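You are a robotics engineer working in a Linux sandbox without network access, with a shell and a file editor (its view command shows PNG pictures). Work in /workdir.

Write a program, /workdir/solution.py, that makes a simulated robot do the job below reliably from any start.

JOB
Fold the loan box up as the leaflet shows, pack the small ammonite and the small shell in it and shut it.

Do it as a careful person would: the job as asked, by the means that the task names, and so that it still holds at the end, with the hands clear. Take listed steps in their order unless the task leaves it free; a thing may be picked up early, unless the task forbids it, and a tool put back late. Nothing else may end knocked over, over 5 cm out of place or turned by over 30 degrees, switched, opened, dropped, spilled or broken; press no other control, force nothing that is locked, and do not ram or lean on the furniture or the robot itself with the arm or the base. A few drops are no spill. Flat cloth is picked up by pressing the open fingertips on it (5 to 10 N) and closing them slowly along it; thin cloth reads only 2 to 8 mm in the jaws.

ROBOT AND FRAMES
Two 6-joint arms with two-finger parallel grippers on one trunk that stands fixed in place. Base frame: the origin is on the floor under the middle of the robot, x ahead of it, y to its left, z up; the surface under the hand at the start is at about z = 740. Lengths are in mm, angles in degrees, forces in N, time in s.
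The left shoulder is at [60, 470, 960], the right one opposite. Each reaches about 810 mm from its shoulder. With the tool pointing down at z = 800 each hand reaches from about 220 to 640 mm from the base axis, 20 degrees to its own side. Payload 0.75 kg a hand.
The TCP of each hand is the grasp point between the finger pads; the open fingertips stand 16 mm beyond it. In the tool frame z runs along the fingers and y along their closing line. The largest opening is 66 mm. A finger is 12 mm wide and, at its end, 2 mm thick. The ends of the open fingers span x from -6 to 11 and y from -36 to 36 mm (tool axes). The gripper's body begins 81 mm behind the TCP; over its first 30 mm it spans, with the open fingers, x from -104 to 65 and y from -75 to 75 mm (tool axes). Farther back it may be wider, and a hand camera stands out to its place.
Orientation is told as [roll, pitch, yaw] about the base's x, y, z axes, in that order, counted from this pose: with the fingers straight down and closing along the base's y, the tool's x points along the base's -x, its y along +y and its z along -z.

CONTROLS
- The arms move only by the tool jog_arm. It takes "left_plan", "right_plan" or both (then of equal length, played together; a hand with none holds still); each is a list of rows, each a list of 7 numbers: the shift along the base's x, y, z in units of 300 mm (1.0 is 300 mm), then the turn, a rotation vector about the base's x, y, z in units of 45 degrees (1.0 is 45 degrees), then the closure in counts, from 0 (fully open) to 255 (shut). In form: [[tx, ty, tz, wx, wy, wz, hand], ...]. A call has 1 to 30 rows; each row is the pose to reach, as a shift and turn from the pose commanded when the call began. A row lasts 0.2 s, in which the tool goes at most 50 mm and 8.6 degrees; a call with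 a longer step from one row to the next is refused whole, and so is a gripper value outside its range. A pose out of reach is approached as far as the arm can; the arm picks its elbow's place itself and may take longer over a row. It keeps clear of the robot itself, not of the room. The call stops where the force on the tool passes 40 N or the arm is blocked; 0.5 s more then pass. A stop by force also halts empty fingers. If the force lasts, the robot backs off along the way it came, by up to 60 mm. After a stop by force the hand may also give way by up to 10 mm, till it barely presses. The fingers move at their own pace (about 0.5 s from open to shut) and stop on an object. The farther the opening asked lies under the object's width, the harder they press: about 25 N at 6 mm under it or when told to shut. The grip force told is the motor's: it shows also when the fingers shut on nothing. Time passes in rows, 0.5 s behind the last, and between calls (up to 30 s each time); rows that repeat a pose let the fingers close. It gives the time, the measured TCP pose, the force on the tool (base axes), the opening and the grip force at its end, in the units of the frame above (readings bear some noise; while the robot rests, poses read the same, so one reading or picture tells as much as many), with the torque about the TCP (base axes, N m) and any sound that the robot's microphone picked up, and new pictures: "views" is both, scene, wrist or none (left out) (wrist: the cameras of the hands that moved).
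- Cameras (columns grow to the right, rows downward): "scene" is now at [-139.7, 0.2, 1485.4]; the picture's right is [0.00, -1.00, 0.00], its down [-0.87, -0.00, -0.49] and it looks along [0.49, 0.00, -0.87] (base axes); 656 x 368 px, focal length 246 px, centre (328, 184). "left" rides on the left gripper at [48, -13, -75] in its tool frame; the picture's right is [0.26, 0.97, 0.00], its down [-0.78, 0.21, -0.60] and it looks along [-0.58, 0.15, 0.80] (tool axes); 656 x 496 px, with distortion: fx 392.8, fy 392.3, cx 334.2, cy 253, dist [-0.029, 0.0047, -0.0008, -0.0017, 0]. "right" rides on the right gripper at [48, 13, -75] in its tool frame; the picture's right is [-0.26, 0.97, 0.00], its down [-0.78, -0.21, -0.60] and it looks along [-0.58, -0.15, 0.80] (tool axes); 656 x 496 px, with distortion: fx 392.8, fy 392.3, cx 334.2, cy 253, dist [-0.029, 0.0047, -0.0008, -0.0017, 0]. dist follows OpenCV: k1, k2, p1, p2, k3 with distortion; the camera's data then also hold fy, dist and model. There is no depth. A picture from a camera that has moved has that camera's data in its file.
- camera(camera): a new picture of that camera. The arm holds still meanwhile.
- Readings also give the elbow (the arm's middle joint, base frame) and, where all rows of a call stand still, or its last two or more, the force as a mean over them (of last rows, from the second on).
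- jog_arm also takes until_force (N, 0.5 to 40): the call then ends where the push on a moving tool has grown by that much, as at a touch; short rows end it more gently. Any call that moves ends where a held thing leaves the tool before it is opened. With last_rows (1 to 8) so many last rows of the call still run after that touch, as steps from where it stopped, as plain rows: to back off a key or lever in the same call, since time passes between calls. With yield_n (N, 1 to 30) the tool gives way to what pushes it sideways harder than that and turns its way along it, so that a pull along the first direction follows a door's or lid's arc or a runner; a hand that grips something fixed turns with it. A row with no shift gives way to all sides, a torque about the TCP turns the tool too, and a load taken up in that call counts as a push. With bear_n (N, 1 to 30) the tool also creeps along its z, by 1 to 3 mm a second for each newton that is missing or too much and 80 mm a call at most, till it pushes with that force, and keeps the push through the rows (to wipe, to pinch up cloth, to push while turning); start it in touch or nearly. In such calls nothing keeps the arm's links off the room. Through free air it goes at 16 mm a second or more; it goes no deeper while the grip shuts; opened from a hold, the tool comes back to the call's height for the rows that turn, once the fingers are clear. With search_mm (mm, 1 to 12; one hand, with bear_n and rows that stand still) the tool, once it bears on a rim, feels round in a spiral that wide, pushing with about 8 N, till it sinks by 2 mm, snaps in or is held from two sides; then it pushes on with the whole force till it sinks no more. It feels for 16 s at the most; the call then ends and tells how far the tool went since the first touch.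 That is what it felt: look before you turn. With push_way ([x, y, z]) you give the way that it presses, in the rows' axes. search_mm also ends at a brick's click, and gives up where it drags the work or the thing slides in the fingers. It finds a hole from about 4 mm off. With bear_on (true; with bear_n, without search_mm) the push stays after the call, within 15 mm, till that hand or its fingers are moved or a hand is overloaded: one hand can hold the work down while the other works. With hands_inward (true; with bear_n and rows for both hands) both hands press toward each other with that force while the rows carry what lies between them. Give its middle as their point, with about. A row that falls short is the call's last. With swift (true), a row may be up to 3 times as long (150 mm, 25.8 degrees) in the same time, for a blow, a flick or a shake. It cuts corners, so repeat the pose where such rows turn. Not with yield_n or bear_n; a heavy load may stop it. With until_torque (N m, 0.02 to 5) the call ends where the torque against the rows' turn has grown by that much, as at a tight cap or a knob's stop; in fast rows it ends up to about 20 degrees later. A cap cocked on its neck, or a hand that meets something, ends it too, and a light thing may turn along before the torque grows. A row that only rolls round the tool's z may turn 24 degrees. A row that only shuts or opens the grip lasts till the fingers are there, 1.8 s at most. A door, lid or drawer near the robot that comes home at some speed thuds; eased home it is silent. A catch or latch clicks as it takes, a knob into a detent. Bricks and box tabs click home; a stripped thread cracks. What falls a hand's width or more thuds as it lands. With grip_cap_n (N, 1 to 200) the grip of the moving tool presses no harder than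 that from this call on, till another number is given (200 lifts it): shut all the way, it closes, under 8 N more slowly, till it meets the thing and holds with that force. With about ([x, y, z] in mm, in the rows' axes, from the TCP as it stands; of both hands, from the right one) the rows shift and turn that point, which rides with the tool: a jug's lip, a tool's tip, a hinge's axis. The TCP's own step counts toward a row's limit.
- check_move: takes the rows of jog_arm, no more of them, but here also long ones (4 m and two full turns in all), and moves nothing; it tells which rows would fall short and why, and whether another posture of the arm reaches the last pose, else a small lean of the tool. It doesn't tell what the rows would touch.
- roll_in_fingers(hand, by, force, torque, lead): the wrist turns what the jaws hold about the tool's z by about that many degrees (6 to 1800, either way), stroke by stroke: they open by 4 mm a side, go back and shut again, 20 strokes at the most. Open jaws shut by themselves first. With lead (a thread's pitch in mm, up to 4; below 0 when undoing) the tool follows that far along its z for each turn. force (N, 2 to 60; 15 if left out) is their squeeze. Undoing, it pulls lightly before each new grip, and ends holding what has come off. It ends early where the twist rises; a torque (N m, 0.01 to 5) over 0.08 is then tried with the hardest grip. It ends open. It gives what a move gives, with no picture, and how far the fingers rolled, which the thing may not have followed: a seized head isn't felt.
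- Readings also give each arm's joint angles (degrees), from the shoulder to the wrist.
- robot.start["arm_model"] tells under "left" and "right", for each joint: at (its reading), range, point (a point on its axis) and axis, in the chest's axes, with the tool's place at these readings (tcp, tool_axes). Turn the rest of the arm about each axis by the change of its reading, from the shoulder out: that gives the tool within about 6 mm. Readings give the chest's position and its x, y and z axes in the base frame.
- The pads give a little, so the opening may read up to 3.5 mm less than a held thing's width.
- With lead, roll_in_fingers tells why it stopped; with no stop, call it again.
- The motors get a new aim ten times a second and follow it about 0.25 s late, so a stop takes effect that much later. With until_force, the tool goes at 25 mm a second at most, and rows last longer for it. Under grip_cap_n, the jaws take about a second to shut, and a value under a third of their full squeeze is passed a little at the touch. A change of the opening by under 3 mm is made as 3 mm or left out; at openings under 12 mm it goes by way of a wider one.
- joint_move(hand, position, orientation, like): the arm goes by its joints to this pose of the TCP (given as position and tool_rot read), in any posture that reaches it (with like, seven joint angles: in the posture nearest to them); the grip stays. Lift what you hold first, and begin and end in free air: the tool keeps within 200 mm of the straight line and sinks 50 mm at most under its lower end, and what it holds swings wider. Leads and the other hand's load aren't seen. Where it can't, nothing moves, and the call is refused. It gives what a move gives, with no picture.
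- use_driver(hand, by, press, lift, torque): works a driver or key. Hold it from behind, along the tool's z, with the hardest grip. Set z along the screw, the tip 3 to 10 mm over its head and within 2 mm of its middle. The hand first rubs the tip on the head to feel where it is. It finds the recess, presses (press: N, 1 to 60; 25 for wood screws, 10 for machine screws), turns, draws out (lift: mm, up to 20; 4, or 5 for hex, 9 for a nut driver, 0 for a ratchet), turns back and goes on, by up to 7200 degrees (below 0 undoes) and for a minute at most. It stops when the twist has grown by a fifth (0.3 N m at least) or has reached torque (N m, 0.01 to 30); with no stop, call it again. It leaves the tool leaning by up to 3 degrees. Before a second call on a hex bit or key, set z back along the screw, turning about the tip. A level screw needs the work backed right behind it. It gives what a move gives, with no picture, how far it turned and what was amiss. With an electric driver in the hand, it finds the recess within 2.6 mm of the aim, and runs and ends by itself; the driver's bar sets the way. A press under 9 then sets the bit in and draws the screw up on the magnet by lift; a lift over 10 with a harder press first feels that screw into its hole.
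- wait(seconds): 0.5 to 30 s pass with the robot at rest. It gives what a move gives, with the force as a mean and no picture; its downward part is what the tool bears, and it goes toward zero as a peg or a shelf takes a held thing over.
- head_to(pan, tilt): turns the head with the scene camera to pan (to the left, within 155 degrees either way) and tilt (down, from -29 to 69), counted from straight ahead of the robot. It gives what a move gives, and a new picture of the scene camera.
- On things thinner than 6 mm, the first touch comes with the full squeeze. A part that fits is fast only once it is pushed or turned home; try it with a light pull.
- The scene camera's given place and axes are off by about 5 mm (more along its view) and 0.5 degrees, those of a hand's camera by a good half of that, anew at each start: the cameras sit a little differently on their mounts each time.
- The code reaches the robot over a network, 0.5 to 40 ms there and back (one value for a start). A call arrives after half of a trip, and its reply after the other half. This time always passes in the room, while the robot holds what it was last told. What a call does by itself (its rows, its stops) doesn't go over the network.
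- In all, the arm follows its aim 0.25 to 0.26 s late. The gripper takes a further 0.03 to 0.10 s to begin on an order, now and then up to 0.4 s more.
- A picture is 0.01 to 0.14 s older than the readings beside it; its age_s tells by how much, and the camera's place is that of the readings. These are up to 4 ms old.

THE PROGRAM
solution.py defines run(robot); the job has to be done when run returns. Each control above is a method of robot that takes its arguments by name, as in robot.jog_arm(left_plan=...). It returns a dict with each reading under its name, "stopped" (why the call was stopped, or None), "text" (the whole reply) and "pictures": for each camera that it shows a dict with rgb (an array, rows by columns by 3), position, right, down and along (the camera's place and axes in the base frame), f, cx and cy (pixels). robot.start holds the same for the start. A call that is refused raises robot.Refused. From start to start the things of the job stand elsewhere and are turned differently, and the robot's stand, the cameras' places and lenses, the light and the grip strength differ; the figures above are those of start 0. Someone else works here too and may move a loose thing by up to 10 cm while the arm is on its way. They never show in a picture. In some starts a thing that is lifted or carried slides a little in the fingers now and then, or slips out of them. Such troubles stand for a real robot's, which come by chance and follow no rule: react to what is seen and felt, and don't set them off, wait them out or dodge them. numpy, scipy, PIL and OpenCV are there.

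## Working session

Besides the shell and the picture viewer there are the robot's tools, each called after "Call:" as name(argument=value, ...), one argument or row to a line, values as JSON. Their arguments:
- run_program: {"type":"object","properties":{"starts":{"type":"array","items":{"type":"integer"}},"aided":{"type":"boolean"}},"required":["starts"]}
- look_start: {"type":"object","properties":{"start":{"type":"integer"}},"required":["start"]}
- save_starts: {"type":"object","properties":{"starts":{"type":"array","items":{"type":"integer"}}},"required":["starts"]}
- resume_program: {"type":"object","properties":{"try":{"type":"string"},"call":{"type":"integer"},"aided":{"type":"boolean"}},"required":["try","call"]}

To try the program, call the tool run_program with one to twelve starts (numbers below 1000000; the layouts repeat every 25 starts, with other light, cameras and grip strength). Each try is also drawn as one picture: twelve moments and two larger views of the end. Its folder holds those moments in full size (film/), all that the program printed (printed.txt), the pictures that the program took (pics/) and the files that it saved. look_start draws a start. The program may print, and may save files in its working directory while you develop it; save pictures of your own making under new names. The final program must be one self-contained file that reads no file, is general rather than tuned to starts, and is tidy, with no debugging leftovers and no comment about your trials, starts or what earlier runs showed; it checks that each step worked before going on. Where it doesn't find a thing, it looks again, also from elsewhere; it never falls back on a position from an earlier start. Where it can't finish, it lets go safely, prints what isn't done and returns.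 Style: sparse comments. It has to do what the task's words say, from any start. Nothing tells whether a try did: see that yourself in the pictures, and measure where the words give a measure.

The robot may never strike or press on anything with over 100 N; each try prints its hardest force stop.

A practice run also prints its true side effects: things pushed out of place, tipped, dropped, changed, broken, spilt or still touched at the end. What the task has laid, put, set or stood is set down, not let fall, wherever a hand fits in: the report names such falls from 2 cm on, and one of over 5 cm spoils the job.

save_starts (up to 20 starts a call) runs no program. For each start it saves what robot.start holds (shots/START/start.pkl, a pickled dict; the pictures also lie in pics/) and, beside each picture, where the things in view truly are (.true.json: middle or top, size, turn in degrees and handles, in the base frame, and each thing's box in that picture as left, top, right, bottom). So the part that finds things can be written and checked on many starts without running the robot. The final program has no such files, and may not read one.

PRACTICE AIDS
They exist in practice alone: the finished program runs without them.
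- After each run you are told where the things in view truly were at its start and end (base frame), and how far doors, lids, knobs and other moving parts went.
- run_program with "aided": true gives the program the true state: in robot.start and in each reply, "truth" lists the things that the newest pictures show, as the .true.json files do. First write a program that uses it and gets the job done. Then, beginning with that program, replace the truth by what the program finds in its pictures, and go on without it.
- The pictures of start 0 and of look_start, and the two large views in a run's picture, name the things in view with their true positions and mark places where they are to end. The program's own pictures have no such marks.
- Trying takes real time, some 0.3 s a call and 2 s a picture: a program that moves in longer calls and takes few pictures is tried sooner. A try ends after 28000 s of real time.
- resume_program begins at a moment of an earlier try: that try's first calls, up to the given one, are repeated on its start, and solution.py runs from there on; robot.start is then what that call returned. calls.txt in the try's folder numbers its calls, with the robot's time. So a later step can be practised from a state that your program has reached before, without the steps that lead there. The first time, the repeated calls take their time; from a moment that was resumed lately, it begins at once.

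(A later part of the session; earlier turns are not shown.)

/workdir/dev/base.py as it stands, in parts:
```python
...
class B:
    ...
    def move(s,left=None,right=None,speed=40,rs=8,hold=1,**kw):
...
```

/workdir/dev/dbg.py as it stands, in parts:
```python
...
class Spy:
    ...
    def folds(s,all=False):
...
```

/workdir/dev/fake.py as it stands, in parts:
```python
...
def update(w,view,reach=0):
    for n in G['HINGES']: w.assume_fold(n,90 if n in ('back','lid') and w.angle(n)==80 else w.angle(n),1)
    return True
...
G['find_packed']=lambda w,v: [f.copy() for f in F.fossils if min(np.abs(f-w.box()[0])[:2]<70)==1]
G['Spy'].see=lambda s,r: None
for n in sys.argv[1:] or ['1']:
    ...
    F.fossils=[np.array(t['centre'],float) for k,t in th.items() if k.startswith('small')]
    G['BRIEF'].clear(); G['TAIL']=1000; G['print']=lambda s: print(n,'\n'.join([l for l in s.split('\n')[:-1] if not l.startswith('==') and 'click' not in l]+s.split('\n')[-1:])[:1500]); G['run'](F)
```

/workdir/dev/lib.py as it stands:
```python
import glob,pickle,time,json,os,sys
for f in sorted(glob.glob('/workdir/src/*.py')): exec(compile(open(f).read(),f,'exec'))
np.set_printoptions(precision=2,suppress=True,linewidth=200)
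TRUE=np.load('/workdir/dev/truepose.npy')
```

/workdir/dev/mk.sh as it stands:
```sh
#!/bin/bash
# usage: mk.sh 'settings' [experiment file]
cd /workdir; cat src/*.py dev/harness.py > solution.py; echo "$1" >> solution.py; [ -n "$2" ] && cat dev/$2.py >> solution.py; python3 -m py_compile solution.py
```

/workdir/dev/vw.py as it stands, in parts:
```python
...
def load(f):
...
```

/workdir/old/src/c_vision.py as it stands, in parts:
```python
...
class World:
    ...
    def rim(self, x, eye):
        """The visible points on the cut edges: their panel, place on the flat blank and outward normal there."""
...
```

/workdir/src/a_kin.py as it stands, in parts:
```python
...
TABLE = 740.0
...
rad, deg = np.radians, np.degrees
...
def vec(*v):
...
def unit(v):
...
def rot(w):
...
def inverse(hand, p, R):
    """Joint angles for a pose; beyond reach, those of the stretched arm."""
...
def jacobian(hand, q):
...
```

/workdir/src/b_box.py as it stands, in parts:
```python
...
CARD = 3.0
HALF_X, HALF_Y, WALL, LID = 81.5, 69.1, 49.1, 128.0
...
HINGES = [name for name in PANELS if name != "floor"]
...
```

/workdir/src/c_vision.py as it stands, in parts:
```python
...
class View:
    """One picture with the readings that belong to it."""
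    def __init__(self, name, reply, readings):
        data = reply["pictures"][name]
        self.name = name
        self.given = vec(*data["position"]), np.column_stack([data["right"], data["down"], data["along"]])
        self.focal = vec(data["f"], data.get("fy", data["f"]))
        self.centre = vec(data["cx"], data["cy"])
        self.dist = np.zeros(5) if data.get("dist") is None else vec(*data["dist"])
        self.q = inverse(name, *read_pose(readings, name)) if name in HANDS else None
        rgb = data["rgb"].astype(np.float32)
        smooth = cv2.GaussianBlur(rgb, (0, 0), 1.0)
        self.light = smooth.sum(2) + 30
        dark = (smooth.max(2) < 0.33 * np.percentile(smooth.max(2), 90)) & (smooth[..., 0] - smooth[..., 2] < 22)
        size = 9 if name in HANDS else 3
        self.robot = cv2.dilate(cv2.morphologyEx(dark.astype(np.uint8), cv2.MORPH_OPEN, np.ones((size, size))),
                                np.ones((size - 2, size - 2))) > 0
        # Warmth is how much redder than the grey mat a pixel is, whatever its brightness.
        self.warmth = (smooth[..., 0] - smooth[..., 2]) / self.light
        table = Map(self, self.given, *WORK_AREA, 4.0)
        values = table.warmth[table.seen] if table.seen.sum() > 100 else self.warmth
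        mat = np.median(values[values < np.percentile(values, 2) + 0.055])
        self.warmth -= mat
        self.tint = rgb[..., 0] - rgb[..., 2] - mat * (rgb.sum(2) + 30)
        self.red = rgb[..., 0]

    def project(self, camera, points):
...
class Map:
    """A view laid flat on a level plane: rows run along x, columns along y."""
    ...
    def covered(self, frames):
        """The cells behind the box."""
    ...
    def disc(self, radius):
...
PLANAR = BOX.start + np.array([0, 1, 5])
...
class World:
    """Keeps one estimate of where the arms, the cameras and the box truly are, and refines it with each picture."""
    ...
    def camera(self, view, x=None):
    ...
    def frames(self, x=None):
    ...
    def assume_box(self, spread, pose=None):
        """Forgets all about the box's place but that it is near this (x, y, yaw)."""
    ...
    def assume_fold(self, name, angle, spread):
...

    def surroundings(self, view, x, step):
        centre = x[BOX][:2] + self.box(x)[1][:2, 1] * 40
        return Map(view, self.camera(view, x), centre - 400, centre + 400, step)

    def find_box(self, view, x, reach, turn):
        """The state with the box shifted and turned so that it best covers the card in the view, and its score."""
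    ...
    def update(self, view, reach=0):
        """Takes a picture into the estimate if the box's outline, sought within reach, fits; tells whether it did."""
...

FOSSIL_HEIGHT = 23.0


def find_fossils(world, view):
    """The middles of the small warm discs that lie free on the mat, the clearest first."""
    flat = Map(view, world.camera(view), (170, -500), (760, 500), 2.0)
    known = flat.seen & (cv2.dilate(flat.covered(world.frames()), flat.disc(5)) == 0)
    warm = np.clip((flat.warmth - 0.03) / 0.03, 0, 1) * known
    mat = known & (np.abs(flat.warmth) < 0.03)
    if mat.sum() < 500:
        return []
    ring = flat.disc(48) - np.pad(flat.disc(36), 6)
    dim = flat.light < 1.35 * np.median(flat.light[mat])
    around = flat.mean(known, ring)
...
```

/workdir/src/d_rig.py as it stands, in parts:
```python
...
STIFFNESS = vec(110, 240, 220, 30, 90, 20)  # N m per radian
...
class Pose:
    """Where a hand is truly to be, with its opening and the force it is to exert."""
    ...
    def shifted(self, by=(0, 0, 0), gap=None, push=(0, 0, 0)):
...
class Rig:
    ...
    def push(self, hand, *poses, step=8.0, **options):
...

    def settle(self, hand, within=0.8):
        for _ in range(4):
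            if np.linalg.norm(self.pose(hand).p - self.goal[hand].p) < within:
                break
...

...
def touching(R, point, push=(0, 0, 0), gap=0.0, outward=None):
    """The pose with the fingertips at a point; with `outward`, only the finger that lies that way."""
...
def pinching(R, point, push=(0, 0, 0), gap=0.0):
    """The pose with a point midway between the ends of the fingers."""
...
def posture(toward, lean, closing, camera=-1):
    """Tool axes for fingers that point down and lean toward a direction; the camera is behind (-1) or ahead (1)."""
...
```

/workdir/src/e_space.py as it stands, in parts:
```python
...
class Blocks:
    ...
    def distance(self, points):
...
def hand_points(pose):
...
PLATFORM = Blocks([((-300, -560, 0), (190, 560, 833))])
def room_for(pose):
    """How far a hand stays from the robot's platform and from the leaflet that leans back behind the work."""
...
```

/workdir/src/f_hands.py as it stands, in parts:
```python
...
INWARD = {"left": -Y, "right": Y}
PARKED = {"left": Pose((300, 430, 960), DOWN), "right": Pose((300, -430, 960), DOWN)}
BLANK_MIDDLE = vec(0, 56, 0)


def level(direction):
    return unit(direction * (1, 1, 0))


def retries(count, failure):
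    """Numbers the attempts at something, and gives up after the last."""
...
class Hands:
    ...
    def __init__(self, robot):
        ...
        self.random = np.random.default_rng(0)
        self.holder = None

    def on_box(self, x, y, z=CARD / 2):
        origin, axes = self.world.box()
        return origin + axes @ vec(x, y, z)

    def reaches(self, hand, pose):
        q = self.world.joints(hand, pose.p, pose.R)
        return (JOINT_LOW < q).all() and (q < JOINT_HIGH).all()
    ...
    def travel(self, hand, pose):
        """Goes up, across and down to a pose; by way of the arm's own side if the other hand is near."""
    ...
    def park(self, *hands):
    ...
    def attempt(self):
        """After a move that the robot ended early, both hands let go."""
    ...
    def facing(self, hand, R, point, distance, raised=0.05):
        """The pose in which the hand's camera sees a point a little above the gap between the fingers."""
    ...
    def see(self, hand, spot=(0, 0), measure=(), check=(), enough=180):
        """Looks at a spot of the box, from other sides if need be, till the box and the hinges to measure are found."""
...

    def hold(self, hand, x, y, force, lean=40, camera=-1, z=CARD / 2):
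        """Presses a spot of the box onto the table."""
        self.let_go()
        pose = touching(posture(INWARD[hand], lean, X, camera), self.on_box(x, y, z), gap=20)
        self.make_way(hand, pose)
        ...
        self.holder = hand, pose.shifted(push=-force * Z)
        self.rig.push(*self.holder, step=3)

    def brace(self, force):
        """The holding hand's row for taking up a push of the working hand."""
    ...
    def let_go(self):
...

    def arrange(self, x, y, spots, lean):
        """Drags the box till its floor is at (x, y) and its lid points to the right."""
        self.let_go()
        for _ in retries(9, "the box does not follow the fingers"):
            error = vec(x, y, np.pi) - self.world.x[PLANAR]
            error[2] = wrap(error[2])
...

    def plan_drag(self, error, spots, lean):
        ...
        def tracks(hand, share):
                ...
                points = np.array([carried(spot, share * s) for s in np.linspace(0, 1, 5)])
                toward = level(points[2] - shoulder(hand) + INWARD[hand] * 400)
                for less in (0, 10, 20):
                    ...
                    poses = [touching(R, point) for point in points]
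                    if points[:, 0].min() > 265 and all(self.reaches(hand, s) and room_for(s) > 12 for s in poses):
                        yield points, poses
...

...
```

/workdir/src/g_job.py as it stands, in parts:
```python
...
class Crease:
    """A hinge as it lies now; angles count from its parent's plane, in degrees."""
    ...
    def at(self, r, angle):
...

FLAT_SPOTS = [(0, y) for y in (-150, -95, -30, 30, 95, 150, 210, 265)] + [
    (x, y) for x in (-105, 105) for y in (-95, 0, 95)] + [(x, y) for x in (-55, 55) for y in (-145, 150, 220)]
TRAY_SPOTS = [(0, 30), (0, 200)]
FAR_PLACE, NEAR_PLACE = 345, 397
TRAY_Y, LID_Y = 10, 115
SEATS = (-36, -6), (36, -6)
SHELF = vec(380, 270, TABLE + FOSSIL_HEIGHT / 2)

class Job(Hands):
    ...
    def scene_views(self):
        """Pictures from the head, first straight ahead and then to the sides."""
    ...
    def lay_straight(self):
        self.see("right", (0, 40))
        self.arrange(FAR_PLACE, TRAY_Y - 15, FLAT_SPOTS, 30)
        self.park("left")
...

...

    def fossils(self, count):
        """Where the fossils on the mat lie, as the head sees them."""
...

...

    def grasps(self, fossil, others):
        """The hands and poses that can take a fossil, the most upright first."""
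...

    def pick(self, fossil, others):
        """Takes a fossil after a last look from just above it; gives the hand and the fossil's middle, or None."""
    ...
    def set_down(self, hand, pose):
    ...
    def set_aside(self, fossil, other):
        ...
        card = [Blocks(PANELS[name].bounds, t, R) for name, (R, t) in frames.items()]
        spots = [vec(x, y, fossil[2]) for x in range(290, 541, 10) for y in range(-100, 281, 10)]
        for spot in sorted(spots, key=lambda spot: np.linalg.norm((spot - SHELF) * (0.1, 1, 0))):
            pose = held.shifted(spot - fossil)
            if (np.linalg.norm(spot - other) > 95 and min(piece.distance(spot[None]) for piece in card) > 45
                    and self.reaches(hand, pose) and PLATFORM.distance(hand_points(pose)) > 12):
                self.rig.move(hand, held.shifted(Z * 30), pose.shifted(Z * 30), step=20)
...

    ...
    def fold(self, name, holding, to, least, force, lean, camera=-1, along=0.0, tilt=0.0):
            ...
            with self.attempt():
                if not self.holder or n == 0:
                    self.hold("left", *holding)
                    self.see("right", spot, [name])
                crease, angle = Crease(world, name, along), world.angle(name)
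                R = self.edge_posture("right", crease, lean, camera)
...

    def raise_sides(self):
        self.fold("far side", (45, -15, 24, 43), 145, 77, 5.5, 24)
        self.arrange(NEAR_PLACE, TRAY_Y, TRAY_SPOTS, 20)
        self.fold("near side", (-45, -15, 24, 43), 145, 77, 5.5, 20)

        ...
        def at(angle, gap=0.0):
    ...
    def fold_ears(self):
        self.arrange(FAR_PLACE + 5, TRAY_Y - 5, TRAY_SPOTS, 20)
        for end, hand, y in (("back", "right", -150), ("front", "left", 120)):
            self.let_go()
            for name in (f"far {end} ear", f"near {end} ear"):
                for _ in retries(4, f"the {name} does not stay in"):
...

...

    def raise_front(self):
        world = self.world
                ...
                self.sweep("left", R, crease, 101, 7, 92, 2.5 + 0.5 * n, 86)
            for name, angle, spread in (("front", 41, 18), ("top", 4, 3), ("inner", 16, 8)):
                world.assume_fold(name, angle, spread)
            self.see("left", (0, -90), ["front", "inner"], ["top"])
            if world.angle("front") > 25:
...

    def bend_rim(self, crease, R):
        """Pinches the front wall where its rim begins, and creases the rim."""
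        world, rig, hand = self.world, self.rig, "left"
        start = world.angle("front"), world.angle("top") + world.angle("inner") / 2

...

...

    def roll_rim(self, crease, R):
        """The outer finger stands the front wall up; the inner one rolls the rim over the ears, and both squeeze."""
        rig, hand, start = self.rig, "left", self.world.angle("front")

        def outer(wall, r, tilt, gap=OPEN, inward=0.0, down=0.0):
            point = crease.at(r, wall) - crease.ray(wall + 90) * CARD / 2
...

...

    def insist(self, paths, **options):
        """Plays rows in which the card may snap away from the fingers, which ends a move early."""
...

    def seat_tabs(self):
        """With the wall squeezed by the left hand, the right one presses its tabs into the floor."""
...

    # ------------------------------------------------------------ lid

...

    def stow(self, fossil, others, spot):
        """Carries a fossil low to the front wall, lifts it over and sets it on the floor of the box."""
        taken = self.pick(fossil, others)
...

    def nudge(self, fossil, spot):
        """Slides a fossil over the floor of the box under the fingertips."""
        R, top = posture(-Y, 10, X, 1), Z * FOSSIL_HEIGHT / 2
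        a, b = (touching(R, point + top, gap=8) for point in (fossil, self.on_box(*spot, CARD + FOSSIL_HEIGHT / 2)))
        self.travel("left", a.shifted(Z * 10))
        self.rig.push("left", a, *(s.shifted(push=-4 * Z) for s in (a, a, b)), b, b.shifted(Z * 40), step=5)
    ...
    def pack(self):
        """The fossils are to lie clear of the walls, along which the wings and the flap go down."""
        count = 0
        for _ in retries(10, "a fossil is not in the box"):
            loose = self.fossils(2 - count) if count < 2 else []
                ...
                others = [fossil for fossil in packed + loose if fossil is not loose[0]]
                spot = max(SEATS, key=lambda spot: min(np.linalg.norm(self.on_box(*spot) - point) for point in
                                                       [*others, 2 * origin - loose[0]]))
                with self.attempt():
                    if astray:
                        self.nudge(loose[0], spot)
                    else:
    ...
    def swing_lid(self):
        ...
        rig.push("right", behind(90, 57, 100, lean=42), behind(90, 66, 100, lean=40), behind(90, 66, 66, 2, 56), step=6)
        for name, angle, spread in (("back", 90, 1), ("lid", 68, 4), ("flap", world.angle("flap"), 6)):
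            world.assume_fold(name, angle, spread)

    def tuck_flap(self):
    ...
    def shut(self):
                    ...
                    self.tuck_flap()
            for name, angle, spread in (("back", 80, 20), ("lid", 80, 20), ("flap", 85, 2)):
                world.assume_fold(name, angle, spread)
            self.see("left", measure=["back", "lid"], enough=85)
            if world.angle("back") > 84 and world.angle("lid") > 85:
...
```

View /workdir/m.png

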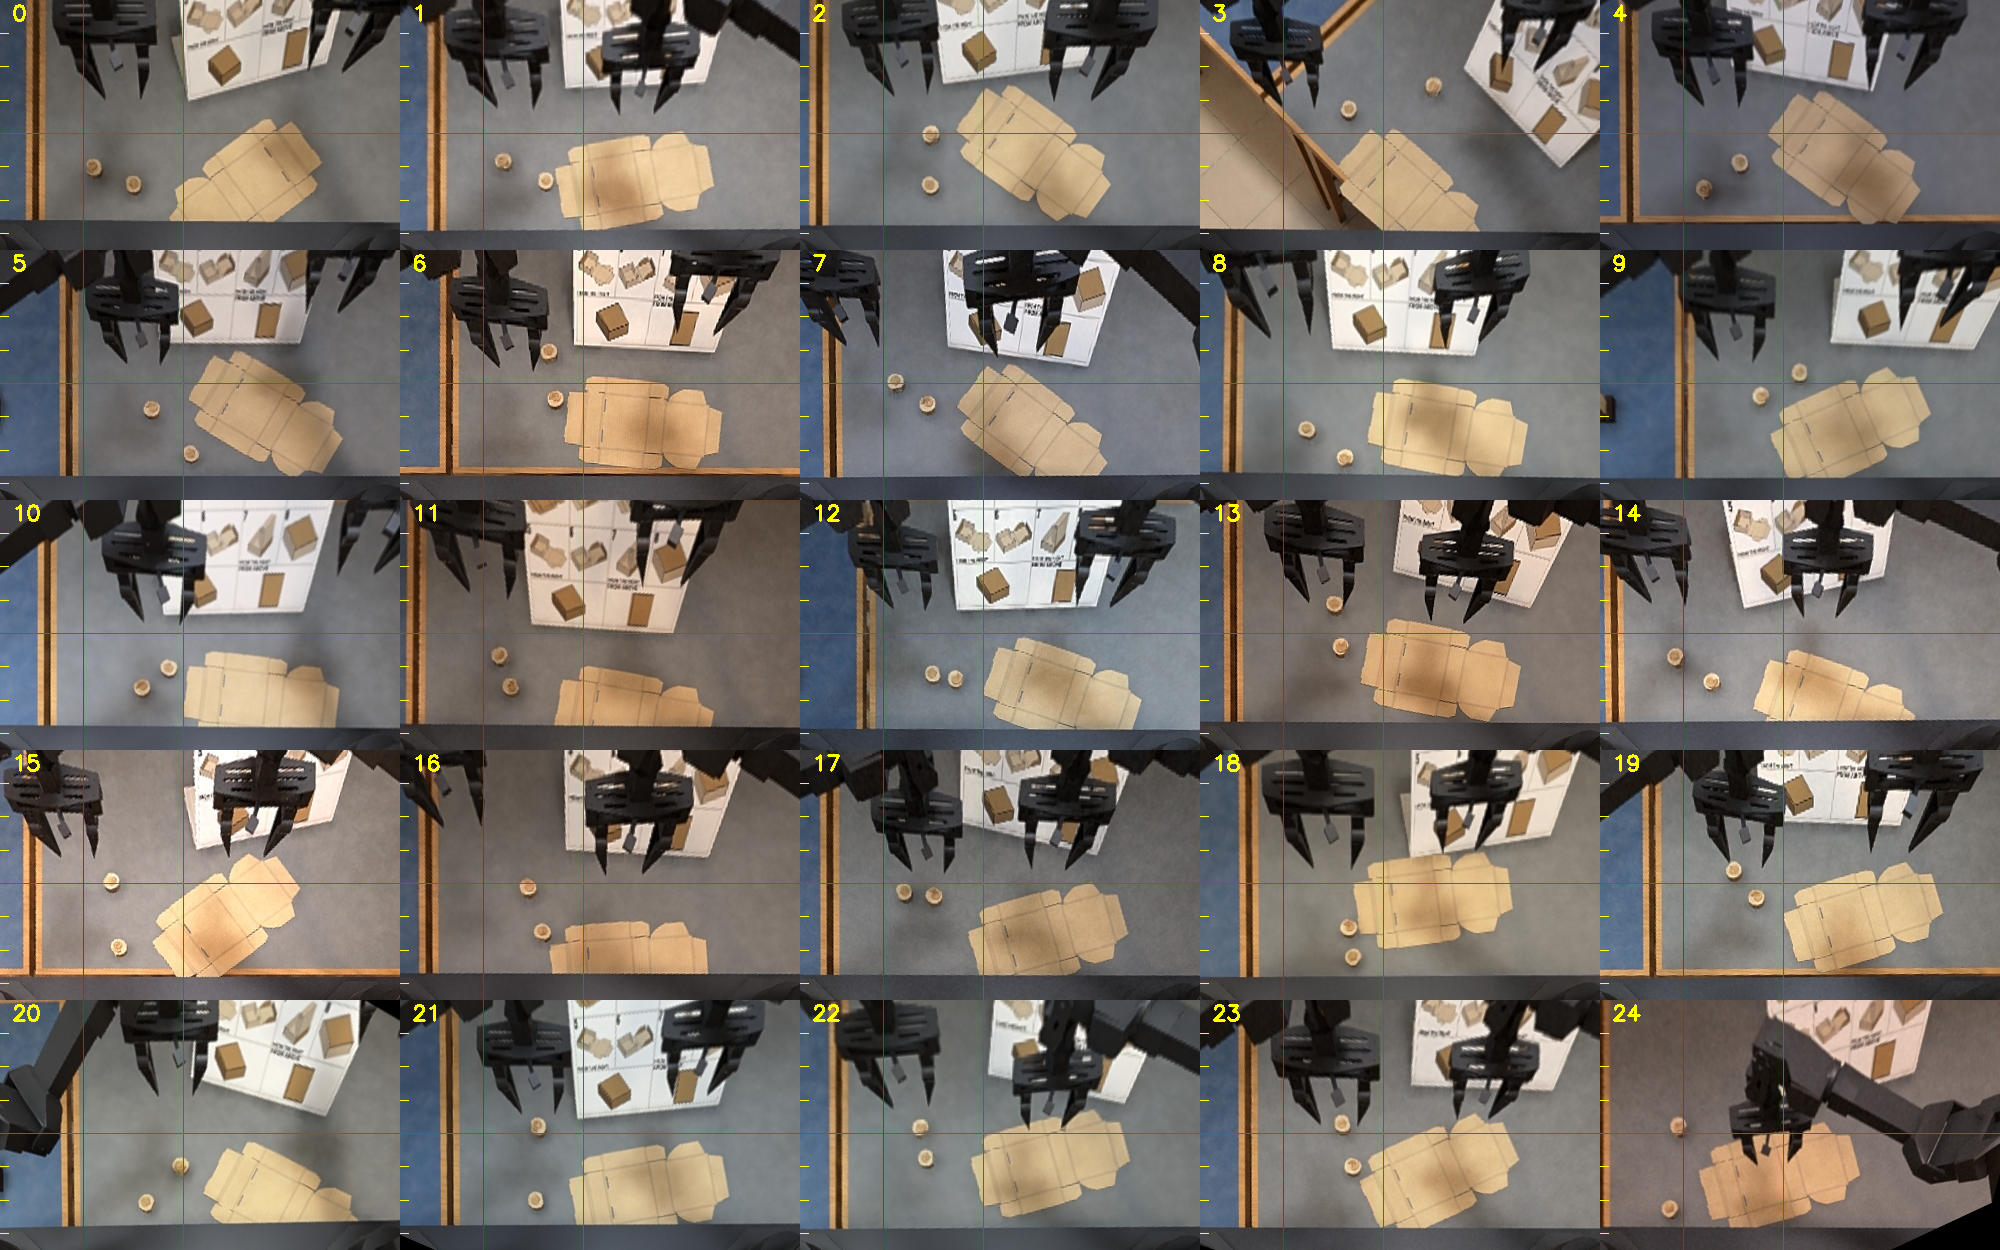

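```bash
cd /workdir && cp -r src old/src_056 && python3 - <<'E'
import re
def sub(f,a,b):
    s=open(f).read(); assert s.count(a)==1,(f,a,s.count(a)); open(f,'w').write(s.replace(a,b))
sub('src/c_vision.py','''        self.red = rgb[..., 0]
''','')
sub('src/c_vision.py','''FOSSIL_HEIGHT = 23.0

''','''FOSSIL_HEIGHT = 23.0


def find_border(world, view):
    """Points that the view shows to be off the mat on which the box lies."""
    flat = Map(view, world.camera(view), (245, -600), (800, 600), 4.0)
    box = cv2.dilate(flat.covered(world.frames()), flat.disc(12))
    plain = (flat.seen & (np.abs(flat.warmth) < 0.04)).astype(np.uint8)
    labels = cv2.connectedComponents(cv2.morphologyEx(plain, cv2.MORPH_OPEN, flat.disc(16)) | box)[1]
    hull = cv2.convexHull(np.argwhere(labels == labels[box > 0].max())[:, ::-1].astype(np.int32))
    return flat.points[flat.seen & (cv2.fillConvexPoly(np.zeros_like(box), hull, 1) == 0)]

''')
sub('src/f_hands.py','''    def hold(self, hand, x, y, force, lean=40, camera=-1, z=CARD / 2):''','''    def hold(self, hand, x, y, force, lean=40, camera=-1, z=CARD / 2, gap=20):''')
sub('src/f_hands.py','''self.on_box(x, y, z), gap=20)''','''self.on_box(x, y, z), gap=gap)''')
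sub('src/f_hands.py','''        self.rig.push(*self.holder, step=3)
''','''        self.rig.push(*self.holder, step=3)
        self.rig.rest(hand)
''')
sub('src/d_rig.py','''    def settle(self''','''    def rest(self, hand):
        """Stops pushing against the joints' friction, which would add to the force read."""
        self.servo[hand].way[:] = 0
        self.push(hand, self.goal[hand])

    def settle(self''')
E
cat > /tmp/t1.py <<'E'
exec(open('/workdir/dev/lib.py').read())
ims=[]
for n in range(25):
    st=pickle.load(open(f'/workdir/shots/{n}/start.pkl','rb')); w=World(st); v=View('scene',st,st)
    w.assume_box(15,w.find_box(v,w.x,300,np.pi)[1][PLANAR]); ok=w.update(v)
    b=find_border(w,v); m=lambda p: np.linalg.norm(b[:,:2]-p,axis=1).min()
    print(n,ok,int(m((480,270))),int(m((380,270))),int(m((345,184))),end=' | ')
    X_,Y_=np.meshgrid(np.arange(900,150,-4.),np.arange(600,-600,-4.),indexing='ij')
    uv=v.project(w.camera(v),np.stack([X_,Y_,X_*0+740],-1)).astype(np.float32)
    im=cv2.remap(st['pictures']['scene']['rgb'][...,::-1],uv[...,0],uv[...,1],cv2.INTER_LINEAR)
    i,j=((900-b[:,0])/4).astype(int),np.clip((600-b[:,1])/4,0,299).astype(int); im[i,j]=im[i,j]//2+(0,110,0)
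    ims.append(im)
cv2.imwrite('/workdir/m.png',np.vstack([np.hstack(ims[i*5:i*5+5]) for i in range(5)]))
E
python3 /tmp/t1.py; grep -n "see2[6-9][0-9]\|see3" runs/052_start14/log.txt | cut -c1-220 | head
```

```text
0 True 138 138 224 | 1 True 142 142 228 | 2 True 186 186 272 | 3 True 2 2 0 | 4 True 154 131 100 | 5 True 46 46 132 | 6 True 102 101 92 | 7 True 162 155 240 | 8 True 142 146 232 | 9 True 2 2 84 | 10 True 110 110 196 | 11 True 202 202 288 | 12 True 50 50 136 | 13 True 146 146 232 | 14 True 202 202 288 | 15 True 158 131 100 | 16 True 158 158 244 | 17 True 162 162 248 | 18 True 102 102 188 | 19 True 98 98 100 | 20 True 46 42 128 | 21 True 102 102 188 | 22 True 142 142 228 | 23 True 102 102 188 | 24 True 246 246 332 | 2: see3 s 0 NO 251 438 1 
14: see30 r 60 ok 117 116 1 box[4.3 3.1] -0.2
15: see33 r 60 ok 117 118 2 box[4.4 3.2] -0.2
16: see35 r 60 ok 154 165 2 box[4.3 3.3] -0.2
17: see37 r 60 ok 187 187 2 box[4.3 3.3] -0.2
175: see270 l 30 ok 314 312 14 box[4.3 7. ] 1.0 front=90~7(90) top=53~10(70) inner=61~14(108) NFE=86~3(90) FFE=86~3(90) FBE=91~3(87)
176: see272 l 30 ok 215 213 0 box[4.4 6.8] 0.9 front=90~1(90) top=54~9(70) inner=61~13(108) NFE=86~3(90) FFE=86~3(90) FBE=90~1(87)
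183: see282 l 30 ok 236 235 40 box[3.3 5.9] 0.3 front=49~1(50) top=44~14(44) inner=48~19(65) FBE=91~2(86)
185: see289 l 30 ok 184 195 0 box[3.7 6. ] 0.3 inner=48~3(65) FBE=92~2(86)
215: see318 l 30 ok 272 270 19 box[3.2 6.9] 0.6 front=51~1(52) top=47~12(43) inner=56~14(69) FBE=93~3(87)
```

View /workdir/m.png

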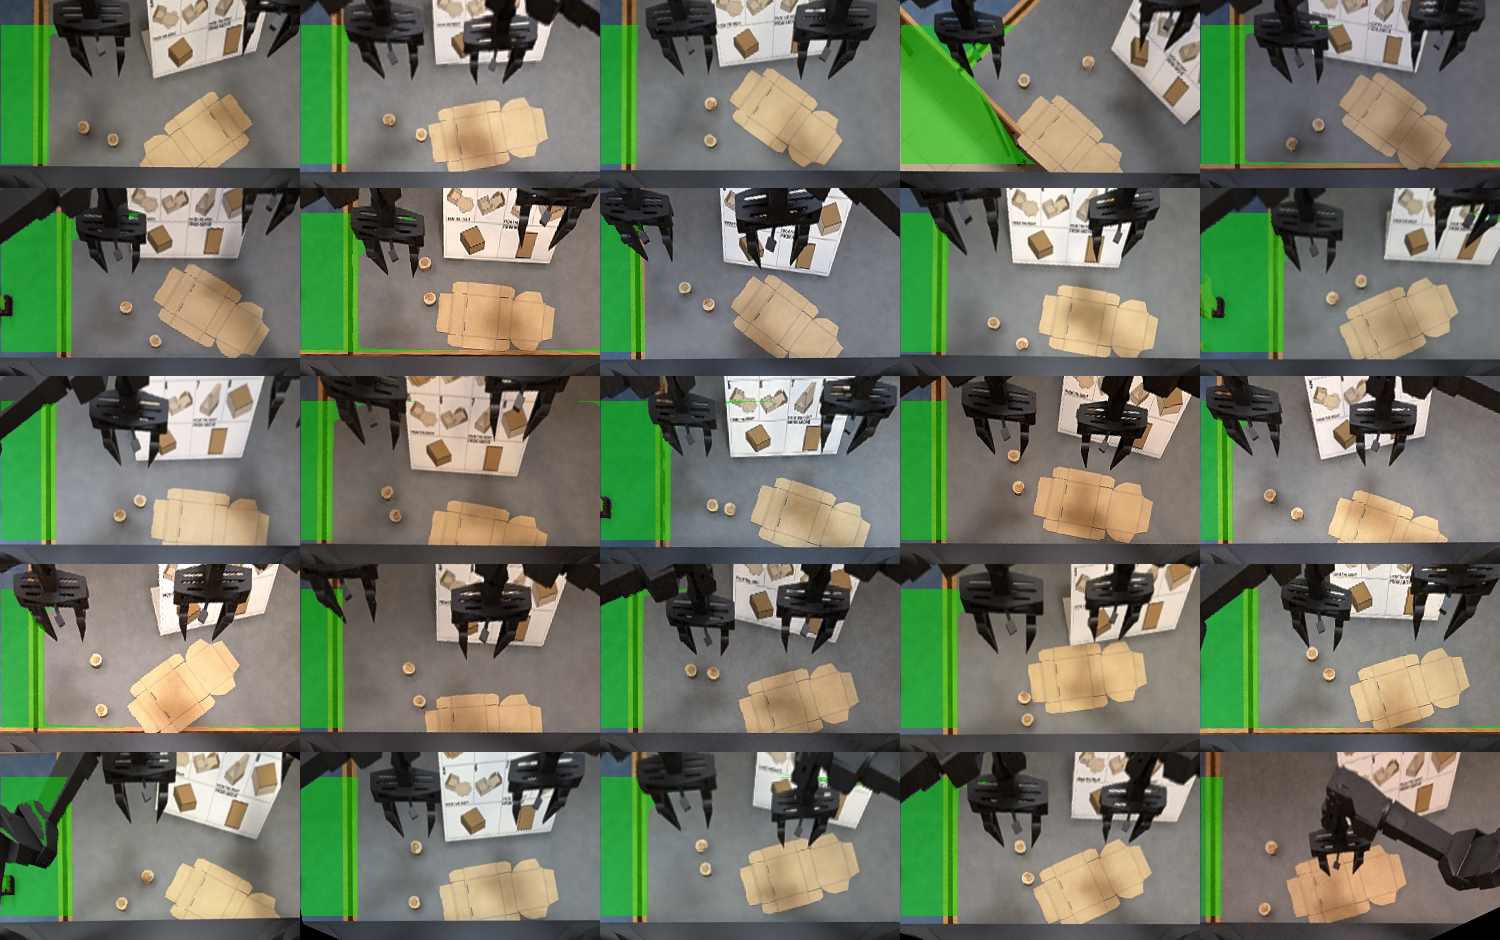

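```bash
cd /workdir && cat > /tmp/sub.py <<'E'
def sub(f,a,b):
    f='/workdir/src/'+f; s=open(f).read(); assert s.count(a)==1,(f,a,s.count(a)); open(f,'w').write(s.replace(a,b))
def between(f,a,b,new):
    f='/workdir/src/'+f; s=open(f).read(); assert s.count(a)==1,(a,s.count(a)); i=s.index(a); j=s.index(b,i); open(f,'w').write(s[:i]+new+s[j:])
E
cp /tmp/sub.py dev/sub.py; python3 - <<'E'
exec(open('/workdir/dev/sub.py').read())
G='g_job.py'
sub('f_hands.py','''        self.holder = None

    def on_box''','''        self.holder = None
        self.border, self.offset = np.zeros((0, 3)), np.zeros(3)

    def margin(self, point):
        """How far a point lies from the mat's border."""
        return np.linalg.norm((self.border - point)[:, :2], axis=1).min(initial=500)

    def on_box''')
sub('f_hands.py','''        """Drags the box till its floor is at (x, y) and its lid points to the right."""''','''        """Drags the box till its floor is at (x, y) of the work place and its lid points to the right."""''')
sub('f_hands.py','''vec(x, y, np.pi) - self.world.x[PLANAR]''','''vec(x, y, np.pi) + self.offset - self.world.x[PLANAR]''')
between(G,'''    def fossils(self, count):''','''    def grasps(''','''    def mat_views(self):
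        """Pictures from the head, and then from the hands."""
        yield from self.scene_views()
        for hand, x, y in (("left", 380, 250), ("left", 300, 100), ("left", 500, 100), ("right", 450, -150)):
            R = posture(INWARD[hand], 0, X)
            self.travel(hand, self.facing(hand, R, vec(x, y, TABLE), 380))
            view = self.rig.view(hand)
            self.park(hand)
            yield view

    def fossils(self, count):
        """Where the fossils on the mat lie."""
        found = []
        for view in self.mat_views():
            found += [f for f in find_fossils(self.world, view) if all(np.linalg.norm(f - g) > 35 for g in found)]
            if len(found) >= count:
                break
        return found[:count]

    def choose_place(self):
        """Shifts the work place to the right as far as the mat's border asks."""
        self.border = find_border(self.world, next(self.scene_views()))
        for n in retries(25, "there is no room on the mat"):
            self.offset = n * vec(1, -5, 0)
            if (self.margin(SHELF + X * 100 + self.offset) > 38
                    and self.margin(vec(FAR_PLACE, LID_Y + HALF_Y, 0) + self.offset) > 24):
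                return

    def clear_space(self):
        """Sets the fossils to the left of where the box is folded."""
        self.choose_place()
        for _ in retries(8, "the fossils are not out of the way"):
            fossils = sorted(self.fossils(2), key=lambda fossil: fossil[1])
            if len(fossils) < 2:
                continue
            if fossils[0][1] > (SHELF + self.offset)[1] - 28:
                return
            with self.attempt():
                self.set_aside(*fossils)

''')
sub(G,'''        spots = [vec(x, y, fossil[2]) for x in range(290, 541, 10) for y in range(-100, 281, 10)]
        for spot in sorted(spots, key=lambda spot: np.linalg.norm((spot - SHELF) * (0.1, 1, 0))):
            pose = held.shifted(spot - fossil)
            if (np.linalg.norm(spot - other) > 95 and min(piece.distance(spot[None]) for piece in card) > 45
                    and self.reaches(hand, pose) and PLATFORM.distance(hand_points(pose)) > 12):''','''        spots = [vec(x, y, fossil[2]) + self.offset
                 for x in np.arange(290, max(541, fossil[0]), 10) for y in range(-100, 281, 10)]
        for spot in sorted(spots, key=lambda spot: np.linalg.norm((spot - SHELF - self.offset) * (0.1, 1, 0))):
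            pose = held.shifted(spot - fossil)
            if (self.margin(spot) > 36 and np.linalg.norm(spot - other) > 95
                    and min(piece.distance(spot[None]) for piece in card) > 45
                    and self.reaches(hand, pose) and PLATFORM.distance(hand_points(pose)) > 12):''')
sub(G,'''    def raise_front(self):''','''    def hold_tray(self):
        self.hold("right", 0, 52, 22, 45, gap=12)
        self.see("left", (0, -60))

    def raise_front(self):''')
sub(G,'''                if not self.holder or n == 0:
                    self.hold("right", 0, 40, 22, 45)
                    self.see("left", (0, -60))
''','''                if not self.holder or n == 0:
                    self.hold_tray()
''')
between(G,'''    def seat_tabs(self):''','''    # ------------------------------------------------------------ lid''','''    def roll_front(self):
        world = self.world
        if not self.holder:
            self.hold_tray()
        if world.angle("top") + world.angle("inner") < 55:
            self.bend_rim()
            world.assume_folds({"front": (27, 10), "top": (50, 15), "inner": (14, 5)})
            self.see("left", (0, -90), ["front"], ["top", "inner"])
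        self.roll_rim()

    def straddle_front(self):
        crease, R = self.front_crease()
        pose = pinching(R, crease.at(14, 90) - crease.out * 3.4, gap=26)
        self.travel("left", pose.shifted(Z * 45))
        self.rig.settle("left", 1.5)
        self.rig.push("left", pose, pose.shifted(gap=14), step=10)

    def seat_tabs(self, clicks):
        """With the wall between the fingers of the left hand, the right one presses its tabs into the floor."""
        rig = self.rig
        top = touching(posture(X, 20, Y) @ rot(-Z * np.pi / 2), self.on_box(62, -63.5, WALL + CARD))

        def press(force, gap, cap=16):
            self.insist({"left": [rig.goal["left"].shifted(gap=gap)] * 4, "right": [top.shifted(push=-force * Z)]},
                        grip_cap_n=cap)

        self.let_go()
        rig.move("right", rig.goal["right"].shifted(Z * 50), top.shifted(Z * 30 - Y * 90), top.shifted(Z * 10))
        rig.settle("right", 1.2)
        for _ in range(3):
            for force, gap in ((6, None), (7, 0), (7, 0), (13, 0), (20, 0), (20, 12)):
                press(force, gap)
            if rig.clicks > clicks:
                break
        press(18, 16)
        press(18, 30, 200)
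        rig.push("right", top, top.shifted(Z * 25), top.shifted(Z * 50 - Y * 160), step=15)
        rig.move("left", rig.goal["left"].shifted(Z * 70), step=15)

    def lock_front(self):
        """The wall can also stand with its tabs beside their slots: only a click tells that they are in."""
        world, clicks = self.world, self.rig.clicks
        for _ in retries(5, "the tabs of the front wall do not catch"):
            with self.attempt():
                if world.angle("front") < 82:
                    clicks = self.rig.clicks
                    self.roll_front()
                else:
                    self.straddle_front()
                self.seat_tabs(clicks)
            if self.rig.clicks > clicks:
                world.assume_folds({**WALL_STANDING, "front": (88, 12)})
            else:
                world.assume_folds({"front": (65, 20), "top": (55, 15), "inner": (70, 20)})
            self.see("left", (0, -30), ["front"], ["top", "inner"], 76)
            if world.angle("front") >= 82:
                world.assume_folds(WALL_STANDING)
                if self.rig.clicks > clicks:
                    return

''')
sub(G,'''    def bend_rim(self, crease, R):
        """Pinches the front wall where its rim begins, and creases the rim."""
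        world, rig, hand = self.world, self.rig, "left"
''','''    def front_crease(self):
        """Where along the front wall the left hand works, and its tool axes for fingers that straddle the wall."""
        crease = Crease(self.world, "front", 45)
        return crease, posture(X, 0, crease.out)

    def bend_rim(self):
        """Pinches the front wall where its rim begins, and creases the rim."""
        world, rig, hand = self.world, self.rig, "left"
        crease, R = self.front_crease()
''')
sub(G,'''    def roll_rim(self, crease, R):''','''    def roll_rim(self):''')
sub(G,'''        rig, hand, start = self.rig, "left", self.world.angle("front")
''','''        rig, hand, start = self.rig, "left", self.world.angle("front")
        crease, R = self.front_crease()
''')
sub(G,'''SEATS = ''','''WALL_STANDING = {name: (89.5, 1) for name in HINGES if name in ("top", "inner") or "side" in name or "front" in name}
SEATS = ''')
sub('c_vision.py','''    def surroundings(''','''    def assume_folds(self, folds):
        for name, (angle, spread) in folds.items():
            self.assume_fold(name, angle, spread)

    def surroundings(''')
sub(G,'''            for name, angle, spread in (("front", 41, 18), ("top", 4, 3), ("inner", 16, 8)):
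                world.assume_fold(name, angle, spread)
''','''            world.assume_folds({"front": (41, 18), "top": (4, 3), "inner": (16, 8)})
''')
sub(G,'''        for name, angle, spread in (("back", 90, 1), ("lid", 68, 4), ("flap", world.angle("flap"), 6)):
            world.assume_fold(name, angle, spread)
''','''        world.assume_folds({"back": (90, 1), "lid": (68, 4), "flap": (world.angle("flap"), 6)})
''')
sub(G,'''            for name, angle, spread in (("back", 80, 20), ("lid", 80, 20), ("flap", 85, 2)):
                world.assume_fold(name, angle, spread)
''','''            world.assume_folds({"back": (80, 20), "lid": (80, 20), "flap": (85, 2)})
''')
s=open('/workdir/dev/fake.py').read()
s=s.replace("G['Spy'].see=","G['Job'].scene_views=lambda s: (s.let_go(),s.park(*G['HANDS']),iter([G['View']('scene',F.start,F.start)]))[-1]\nG['Spy'].see=")
s=s.replace("90 if n in ('back','lid') and w.angle(n)==80 else","90 if n in ('back','lid') and round(w.angle(n))==80 else")
s=s.replace("G['run'](F)","G['run'](F); print('   offset',G['JOB'].offset) if G['JOB'].offset.any() else 0")
open('/workdir/dev/fake.py','w').write(s)
E
dev/mk.sh 'TRACE=set(); KEEP=False; TAIL=1'; time python3 dev/fake.py 9 3 12 2>&1 | cut -c1-220
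```

```text
9   !200 ['run', 'fold_ears', 'turn_ear'] left apart 80 platform 159 card 59 q2+5.8 q3+0.6
  !202 ['run', 'fold_ears', 'turn_ear'] left apart 82 platform 159 card 59 q2+5.8 q3+0.6
  !279 ['hold', 'travel', 'move'] left apart 120 platform 145 card 23 q2+4.4
  !280 ['hold', 'push', 'move'] left apart 162 platform 170 card 18 q2+9.0
  !281 ['rest', 'push', 'move'] left apart 164 platform 170 card 18 q2+9.0
  !287 ['raise_wings', 'fold', 'pry'] left apart 99 platform 170 card 18 q2+9.3
  !288 ['raise_wings', 'fold', 'pry'] left apart 99 platform 170 card 18 q2+9.2
  !297 ['let_go', 'push', 'move'] left apart 117 platform 170 card 18 q2+5.1
== s10 call 420 t=993
   offset [  9. -45.   0.]
3 FAILED Trouble('the fossils are not out of the way')
== end call 133 t=227
   offset [ 13. -65.   0.]
12 == s10 call 406 t=972
real	0m23.525s
user	0m23.395s
sys	0m0.328s
```

```bash
cd /workdir && grep -h "^  !" runs/05[12]_start*/log.txt | cut -c1-140 | sed 's/^  ![0-9]* //' | sort | awk '{k=$1 $2 $3 $4; c[k]++; l[k]=$0} END{for(k in c) print c[k], l[k]}'; cat > /tmp/t2.py <<'E'
exec(open('/workdir/dev/lib.py').read())
def q2(hand,pose):
    q=inverse(hand,pose.p,pose.R); return deg(q+jacobian(hand,q)[:3].T@pose.push/1000/STIFFNESS)
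for (x,y) in ((429,-59),(429,-100),(429,-140),(397,-100),(397,-140),(410,-100)):
    print((x,y),[(lean,cam,q2('left',touching(posture(h,lean,np.cross(Z,h),cam),vec(x,y,743),-24*Z,20))[1].round()) for lean,cam,h in ((30,1,-Y),(36,1,-Y),(45,-1,-Y),(30,1,unit(vec(.5,-1,0))),(34,1,unit(vec(.5,-1,0))))])
E
python3 /tmp/t2.py
```

```text
2 ['park', 'travel', 'move'] right apart 274 platform 149 card 163 q3+0.5
2 ['calibrate', 'travel', 'move'] right apart 274 platform 173 card 163 q3+0.5
12 ['raise_sides', 'fold', 'pry'] right apart 99 platform 175 card 57 q2+3.7
6 ['fold', 'sweep', 'move'] right apart 31 platform 189 card 62 q2+7.1
5 ['sweep', 'push', 'move'] right apart 14 platform 143 card 62 q2+2.1
24 ['fold', 'pry', 'settle'] right apart 42 platform 203 card 63 q2+8.3 q3+0.5
6 ['pry', 'travel', 'move'] right apart 42 platform 105 card 63 q2+8.3 q3+0.5
(429, -59) [(30, 1, np.float64(63.0)), (36, 1, np.float64(62.0)), (45, -1, np.float64(61.0)), (30, 1, np.float64(59.0)), (34, 1, np.float64(57.0))]
(429, -100) [(30, 1, np.float64(74.0)), (36, 1, np.float64(70.0)), (45, -1, np.float64(67.0)), (30, 1, np.float64(67.0)), (34, 1, np.float64(65.0))]
(429, -140) [(30, 1, np.float64(84.0)), (36, 1, np.float64(86.0)), (45, -1, np.float64(78.0)), (30, 1, np.float64(84.0)), (34, 1, np.float64(76.0))]
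(397, -100) [(30, 1, np.float64(67.0)), (36, 1, np.float64(64.0)), (45, -1, np.float64(63.0)), (30, 1, np.float64(62.0)), (34, 1, np.float64(61.0))]
(397, -140) [(30, 1, np.float64(84.0)), (36, 1, np.float64(74.0)), (45, -1, np.float64(71.0)), (30, 1, np.float64(73.0)), (34, 1, np.float64(69.0))]
(410, -100) [(30, 1, np.float64(69.0)), (36, 1, np.float64(66.0)), (45, -1, np.float64(65.0)), (30, 1, np.float64(64.0)), (34, 1, np.float64(62.0))]
```

```bash
cd /workdir && python3 - <<'E'
exec(open('/workdir/dev/sub.py').read())
G='g_job.py'
sub('f_hands.py','''self.border, self.offset = np.zeros((0, 3)), np.zeros(3)''','''self.border = np.zeros((0, 3))''')
between('f_hands.py','''    def arrange(''','''        for _ in retries(9''','''    def arrange(self, x, y, spots=TRAY_SPOTS, lean=20, front=0):
        """Drags the box's floor to (x, y), lid to the right; farther right if the mat is to reach `front` to its left."""
        self.let_go()
        y -= next((shift for shift in range(0, 120, 5) if self.margin(vec(x, y + front - shift, TABLE)) > 10), 0)
''')
sub('f_hands.py','''vec(x, y, np.pi) + self.offset - self''','''vec(x, y, np.pi) - self''')
sub('f_hands.py','''BLANK_MIDDLE = vec(0, 56, 0)
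''','''BLANK_MIDDLE = vec(0, 56, 0)
BLANK_SPOTS = [*((0, y) for y in (-150, -95, -30, 30, 95, 150, 210, 265)),
               *((x, y) for x in (-105, 105) for y in (-95, 0, 95)),
               *((x, y) for x in (-55, 55) for y in (-145, 150, 220))]
TRAY_SPOTS = [(0, 30), (0, 200)]
''')
sub('f_hands.py','''                    if points[:, 0].min() > 265 and all(self.reaches(hand, s) and room_for(s) > 12 for s in poses):''',
'''                    if all(self.reaches(hand, s) and room_for(s) > 12 for s in poses):''')
sub('f_hands.py','''                toward = level(points[2]''','''                if points[:, 0].min() <= 265 or min(map(self.margin, points)) < 8:
                    continue
                toward = level(points[2]''')
between(G,'''FLAT_SPOTS = [''','''FAR_PLACE, NEAR''','')
sub(G,'FLAT_SPOTS, 30)','BLANK_SPOTS, 30)')
sub(G,'''        self.arrange(FAR_PLACE + 5, TRAY_Y - 5, TRAY_SPOTS, 20)
        for end, hand, y in (("back", "right", -150), ("front", "left", 120)):
            self.let_go()
''','''        for end, hand, y in (("back", "right", -150), ("front", "left", 120)):
            self.arrange(FAR_PLACE + 5, TRAY_Y - 5, front=-y)
''')
s=open('/workdir/src/'+G).read().replace(', TRAY_SPOTS, 20)',')'); open('/workdir/src/'+G,'w').write(s)
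between(G,'''    def choose_place(self):''','''    def grasps(''','''    def clear_space(self):
        """Sets the fossils to the left of where the box is folded."""
        self.border = find_border(self.world, next(self.scene_views()))
        for _ in retries(8, "the fossils are not out of the way"):
            fossils = sorted(self.fossils(2), key=lambda fossil: fossil[1])
            if len(fossils) < 2:
                continue
            if fossils[0][1] > SHELF[1] - (28 if self.margin(fossils[0]) > 55 else 58):
                return
            with self.attempt():
                self.set_aside(*fossils)

''')
sub(G,'''        spots = [vec(x, y, fossil[2]) + self.offset
                 for x in np.arange(290, max(541, fossil[0]), 10) for y in range(-100, 281, 10)]
''','''        spots = [vec(x, y, fossil[2]) for x in np.arange(290, max(541, fossil[0]), 10) for y in range(-100, 281, 5)]
''')
sub(G,'spot - SHELF - self.offset','spot - SHELF')
sub(G,'SHELF = vec(380,','SHELF = vec(410,')
sub(G,'''        count = 0
        for _ in retries(10''','''        self.arrange(FAR_PLACE, LID_Y, front=HALF_Y)
        count = 0
        for _ in retries(10''')
s=open('/workdir/dev/fake.py').read()
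s=s.replace("; print('   offset',G['JOB'].offset) if G['JOB'].offset.any() else 0","; print('    box',G['JOB'].world.box()[0].round(),[f.round() for f in F.fossils])")
open('/workdir/dev/fake.py','w').write(s)
E
dev/mk.sh 'TRACE=set(); KEEP=False; TAIL=1'; time python3 dev/fake.py 9 3 2>&1 | cut -c1-220
```

```text
9 == s10 call 417 t=990
    box [345. 115. 742.] [array([382., 123., 754.]), array([310., 123., 753.])]
3 FAILED Trouble('the fossils are not out of the way')
== end call 133 t=225
    box [340. -36. 742.] [array([540., -70., 743.]), array([574., 100., 751.])]
real	0m18.155s
user	0m18.145s
sys	0m0.208s
```

```bash
cd /workdir && python3 - <<'E'
exec(open('/workdir/dev/sub.py').read())
G='g_job.py'
between(G,'''    def clear_space(self):''','''    def grasps(''','''    def in_the_way(self, fossil):
        return fossil[0] < 610 and fossil[1] < SHELF[1] - (28 if self.margin(fossil) > 55 else 58)

    def clear_space(self):
        """Sets the fossils to the left of where the box is folded."""
        self.border = find_border(self.world, next(self.scene_views()))
        for _ in retries(8, "the fossils are not out of the way"):
            fossils = sorted(self.fossils(2), key=lambda fossil: (not self.in_the_way(fossil), fossil[1]))
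            if len(fossils) < 2:
                continue
            if not self.in_the_way(fossils[0]):
                return
            with self.attempt():
                self.set_aside(*fossils)

''')
between(G,'''    def stow(self''','''    def nudge(''','''    def stow(self, fossil, others, seat):
        """Carries a fossil low to the nearest wall, lifts it over and sets it on the floor of the box."""
        taken = self.pick(fossil, others)
        if not taken:
            return
        hand, fossil = taken
        held, (origin, axes) = self.rig.goal[hand], self.world.box()
        closing, source = held.R[:, 1] @ axes, (fossil - origin) @ axes
        turn = np.arctan(closing[0] / closing[1])
        out = -Y if source[1] < -HALF_Y - 30 else X * np.sign(source[0])
        wall = np.abs(out) @ (HALF_X, HALF_Y, 0) - out @ seat

        def over(off, z):
            middle = self.on_box(*seat + out * off + Z * (z + FOSSIL_HEIGHT / 2))
            return Pose(middle + rot(Z * turn) @ (held.p - fossil), rot(Z * turn) @ held.R, 0)

        if not self.reaches(hand, over(0, 0)):
            turn -= np.pi * np.sign(turn)
        self.rig.move(hand, held.shifted(Z * 25), over(wall + 66, 25), over(wall + 39, 60), over(wall - 41, 60),
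                      over(0, 35), step=20)
        self.set_down(hand, over(0, CARD / 2))

''')
sub(G,'SEATS = (-36, -6), (36, -6)','SEATS = vec(-36, -6, 0), vec(36, -6, 0)')
sub(G,'def nudge(self, fossil, spot):','def nudge(self, fossil, seat):')
sub(G,'''        R, top = posture(-Y, 10, X, 1), Z * FOSSIL_HEIGHT / 2
        a, b = (touching(R, point + top, gap=8) for point in (fossil, self.on_box(*spot, CARD + FOSSIL_HEIGHT / 2)))
''','''        R, top = posture(-Y, 10, X, 1), fossil[2] + FOSSIL_HEIGHT / 2
        a, b = (touching(R, vec(*point[:2], top), gap=8) for point in (fossil, self.on_box(*seat)))
''')
sub(G,'''                spot = max(SEATS, key=lambda spot: min(np.linalg.norm(self.on_box(*spot) - point) for point in
                                                       [*others, 2 * origin - loose[0]]))
''','''                shunned = np.array([*others, 2 * origin - loose[0]])
                seat = max(SEATS, key=lambda seat: np.linalg.norm(self.on_box(*seat) - shunned, axis=1).min())
''')
sub(G,'self.nudge(loose[0], spot)','self.nudge(loose[0], seat)')
sub(G,'others, spot)\n','others, seat)\n')
E
dev/mk.sh 'TRACE=set(); KEEP=False; TAIL=1'; nproc; for g in "3 9 14" "15 16 17" "18 19 20" "21 22 23 24"; do (python3 dev/fake.py $g 2>&1 | cut -c1-200 > "/tmp/dry_$g.txt") & done; wait; cat /tmp/dry_*.txt
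```

```text
2
15 == s10 call 405 t=970
    box [345. 115. 742.] [array([381., 123., 753.]), array([310., 123., 754.])]
16 == s10 call 408 t=958
    box [345. 115. 742.] [array([310., 123., 753.]), array([381., 123., 753.])]
17 == s10 call 406 t=962
    box [345. 115. 742.] [array([382., 123., 754.]), array([309., 123., 753.])]
18 == s10 call 405 t=959
    box [345. 115. 742.] [array([310., 123., 753.]), array([381., 123., 754.])]
19 == s10 call 408 t=979
    box [345. 115. 742.] [array([381., 123., 753.]), array([310., 123., 753.])]
20   !1 ['park', 'travel', 'move'] left apart 219 platform 149 card 294 q3+0.3
== s10 call 407 t=984
    box [345. 115. 742.] [array([381., 123., 753.]), array([310., 123., 753.])]
21 == s10 call 407 t=970
    box [345. 115. 742.] [array([381., 123., 754.]), array([310., 123., 754.])]
22 == s10 call 406 t=956
    box [345. 115. 742.] [array([310., 123., 753.]), array([381., 123., 753.])]
23 == s10 call 408 t=968
    box [345. 115. 742.] [array([381., 123., 753.]), array([310., 123., 753.])]
24 == s10 call 382 t=926
    box [345. 115. 742.] [array([381., 122., 753.]), array([309., 121., 753.])]
3   !330 ['pack', 'stow', 'move'] right apart -26 platform 29 card 32 q2+7.0 q3+0.6
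  !331 ['stow', 'set_down', 'move'] right apart -19 platform 24 card 32
  !332 ['set_down', 'push', 'move'] right apart -19 platform 18 card 24
  !333 ['stow', 'set_down', 'grip'] right apart -17 platform 18 card 24
  !334 ['stow', 'set_down', 'move'] right apart -19 platform 21 card 37
  !335 ['park', 'travel', 'move'] left apart -18 platform 131 card 160
== s10 call 397 t=973
    box [345.  85. 742.] [array([309.,  91., 753.]), array([381.,  92., 754.])]
9 == s10 call 417 t=989
    box [345. 115. 742.] [array([382., 123., 754.]), array([310., 123., 753.])]
14 == s10 call 395 t=942
    box [345. 115. 742.] [array([310., 123., 753.]), array([381., 122., 754.])]
```

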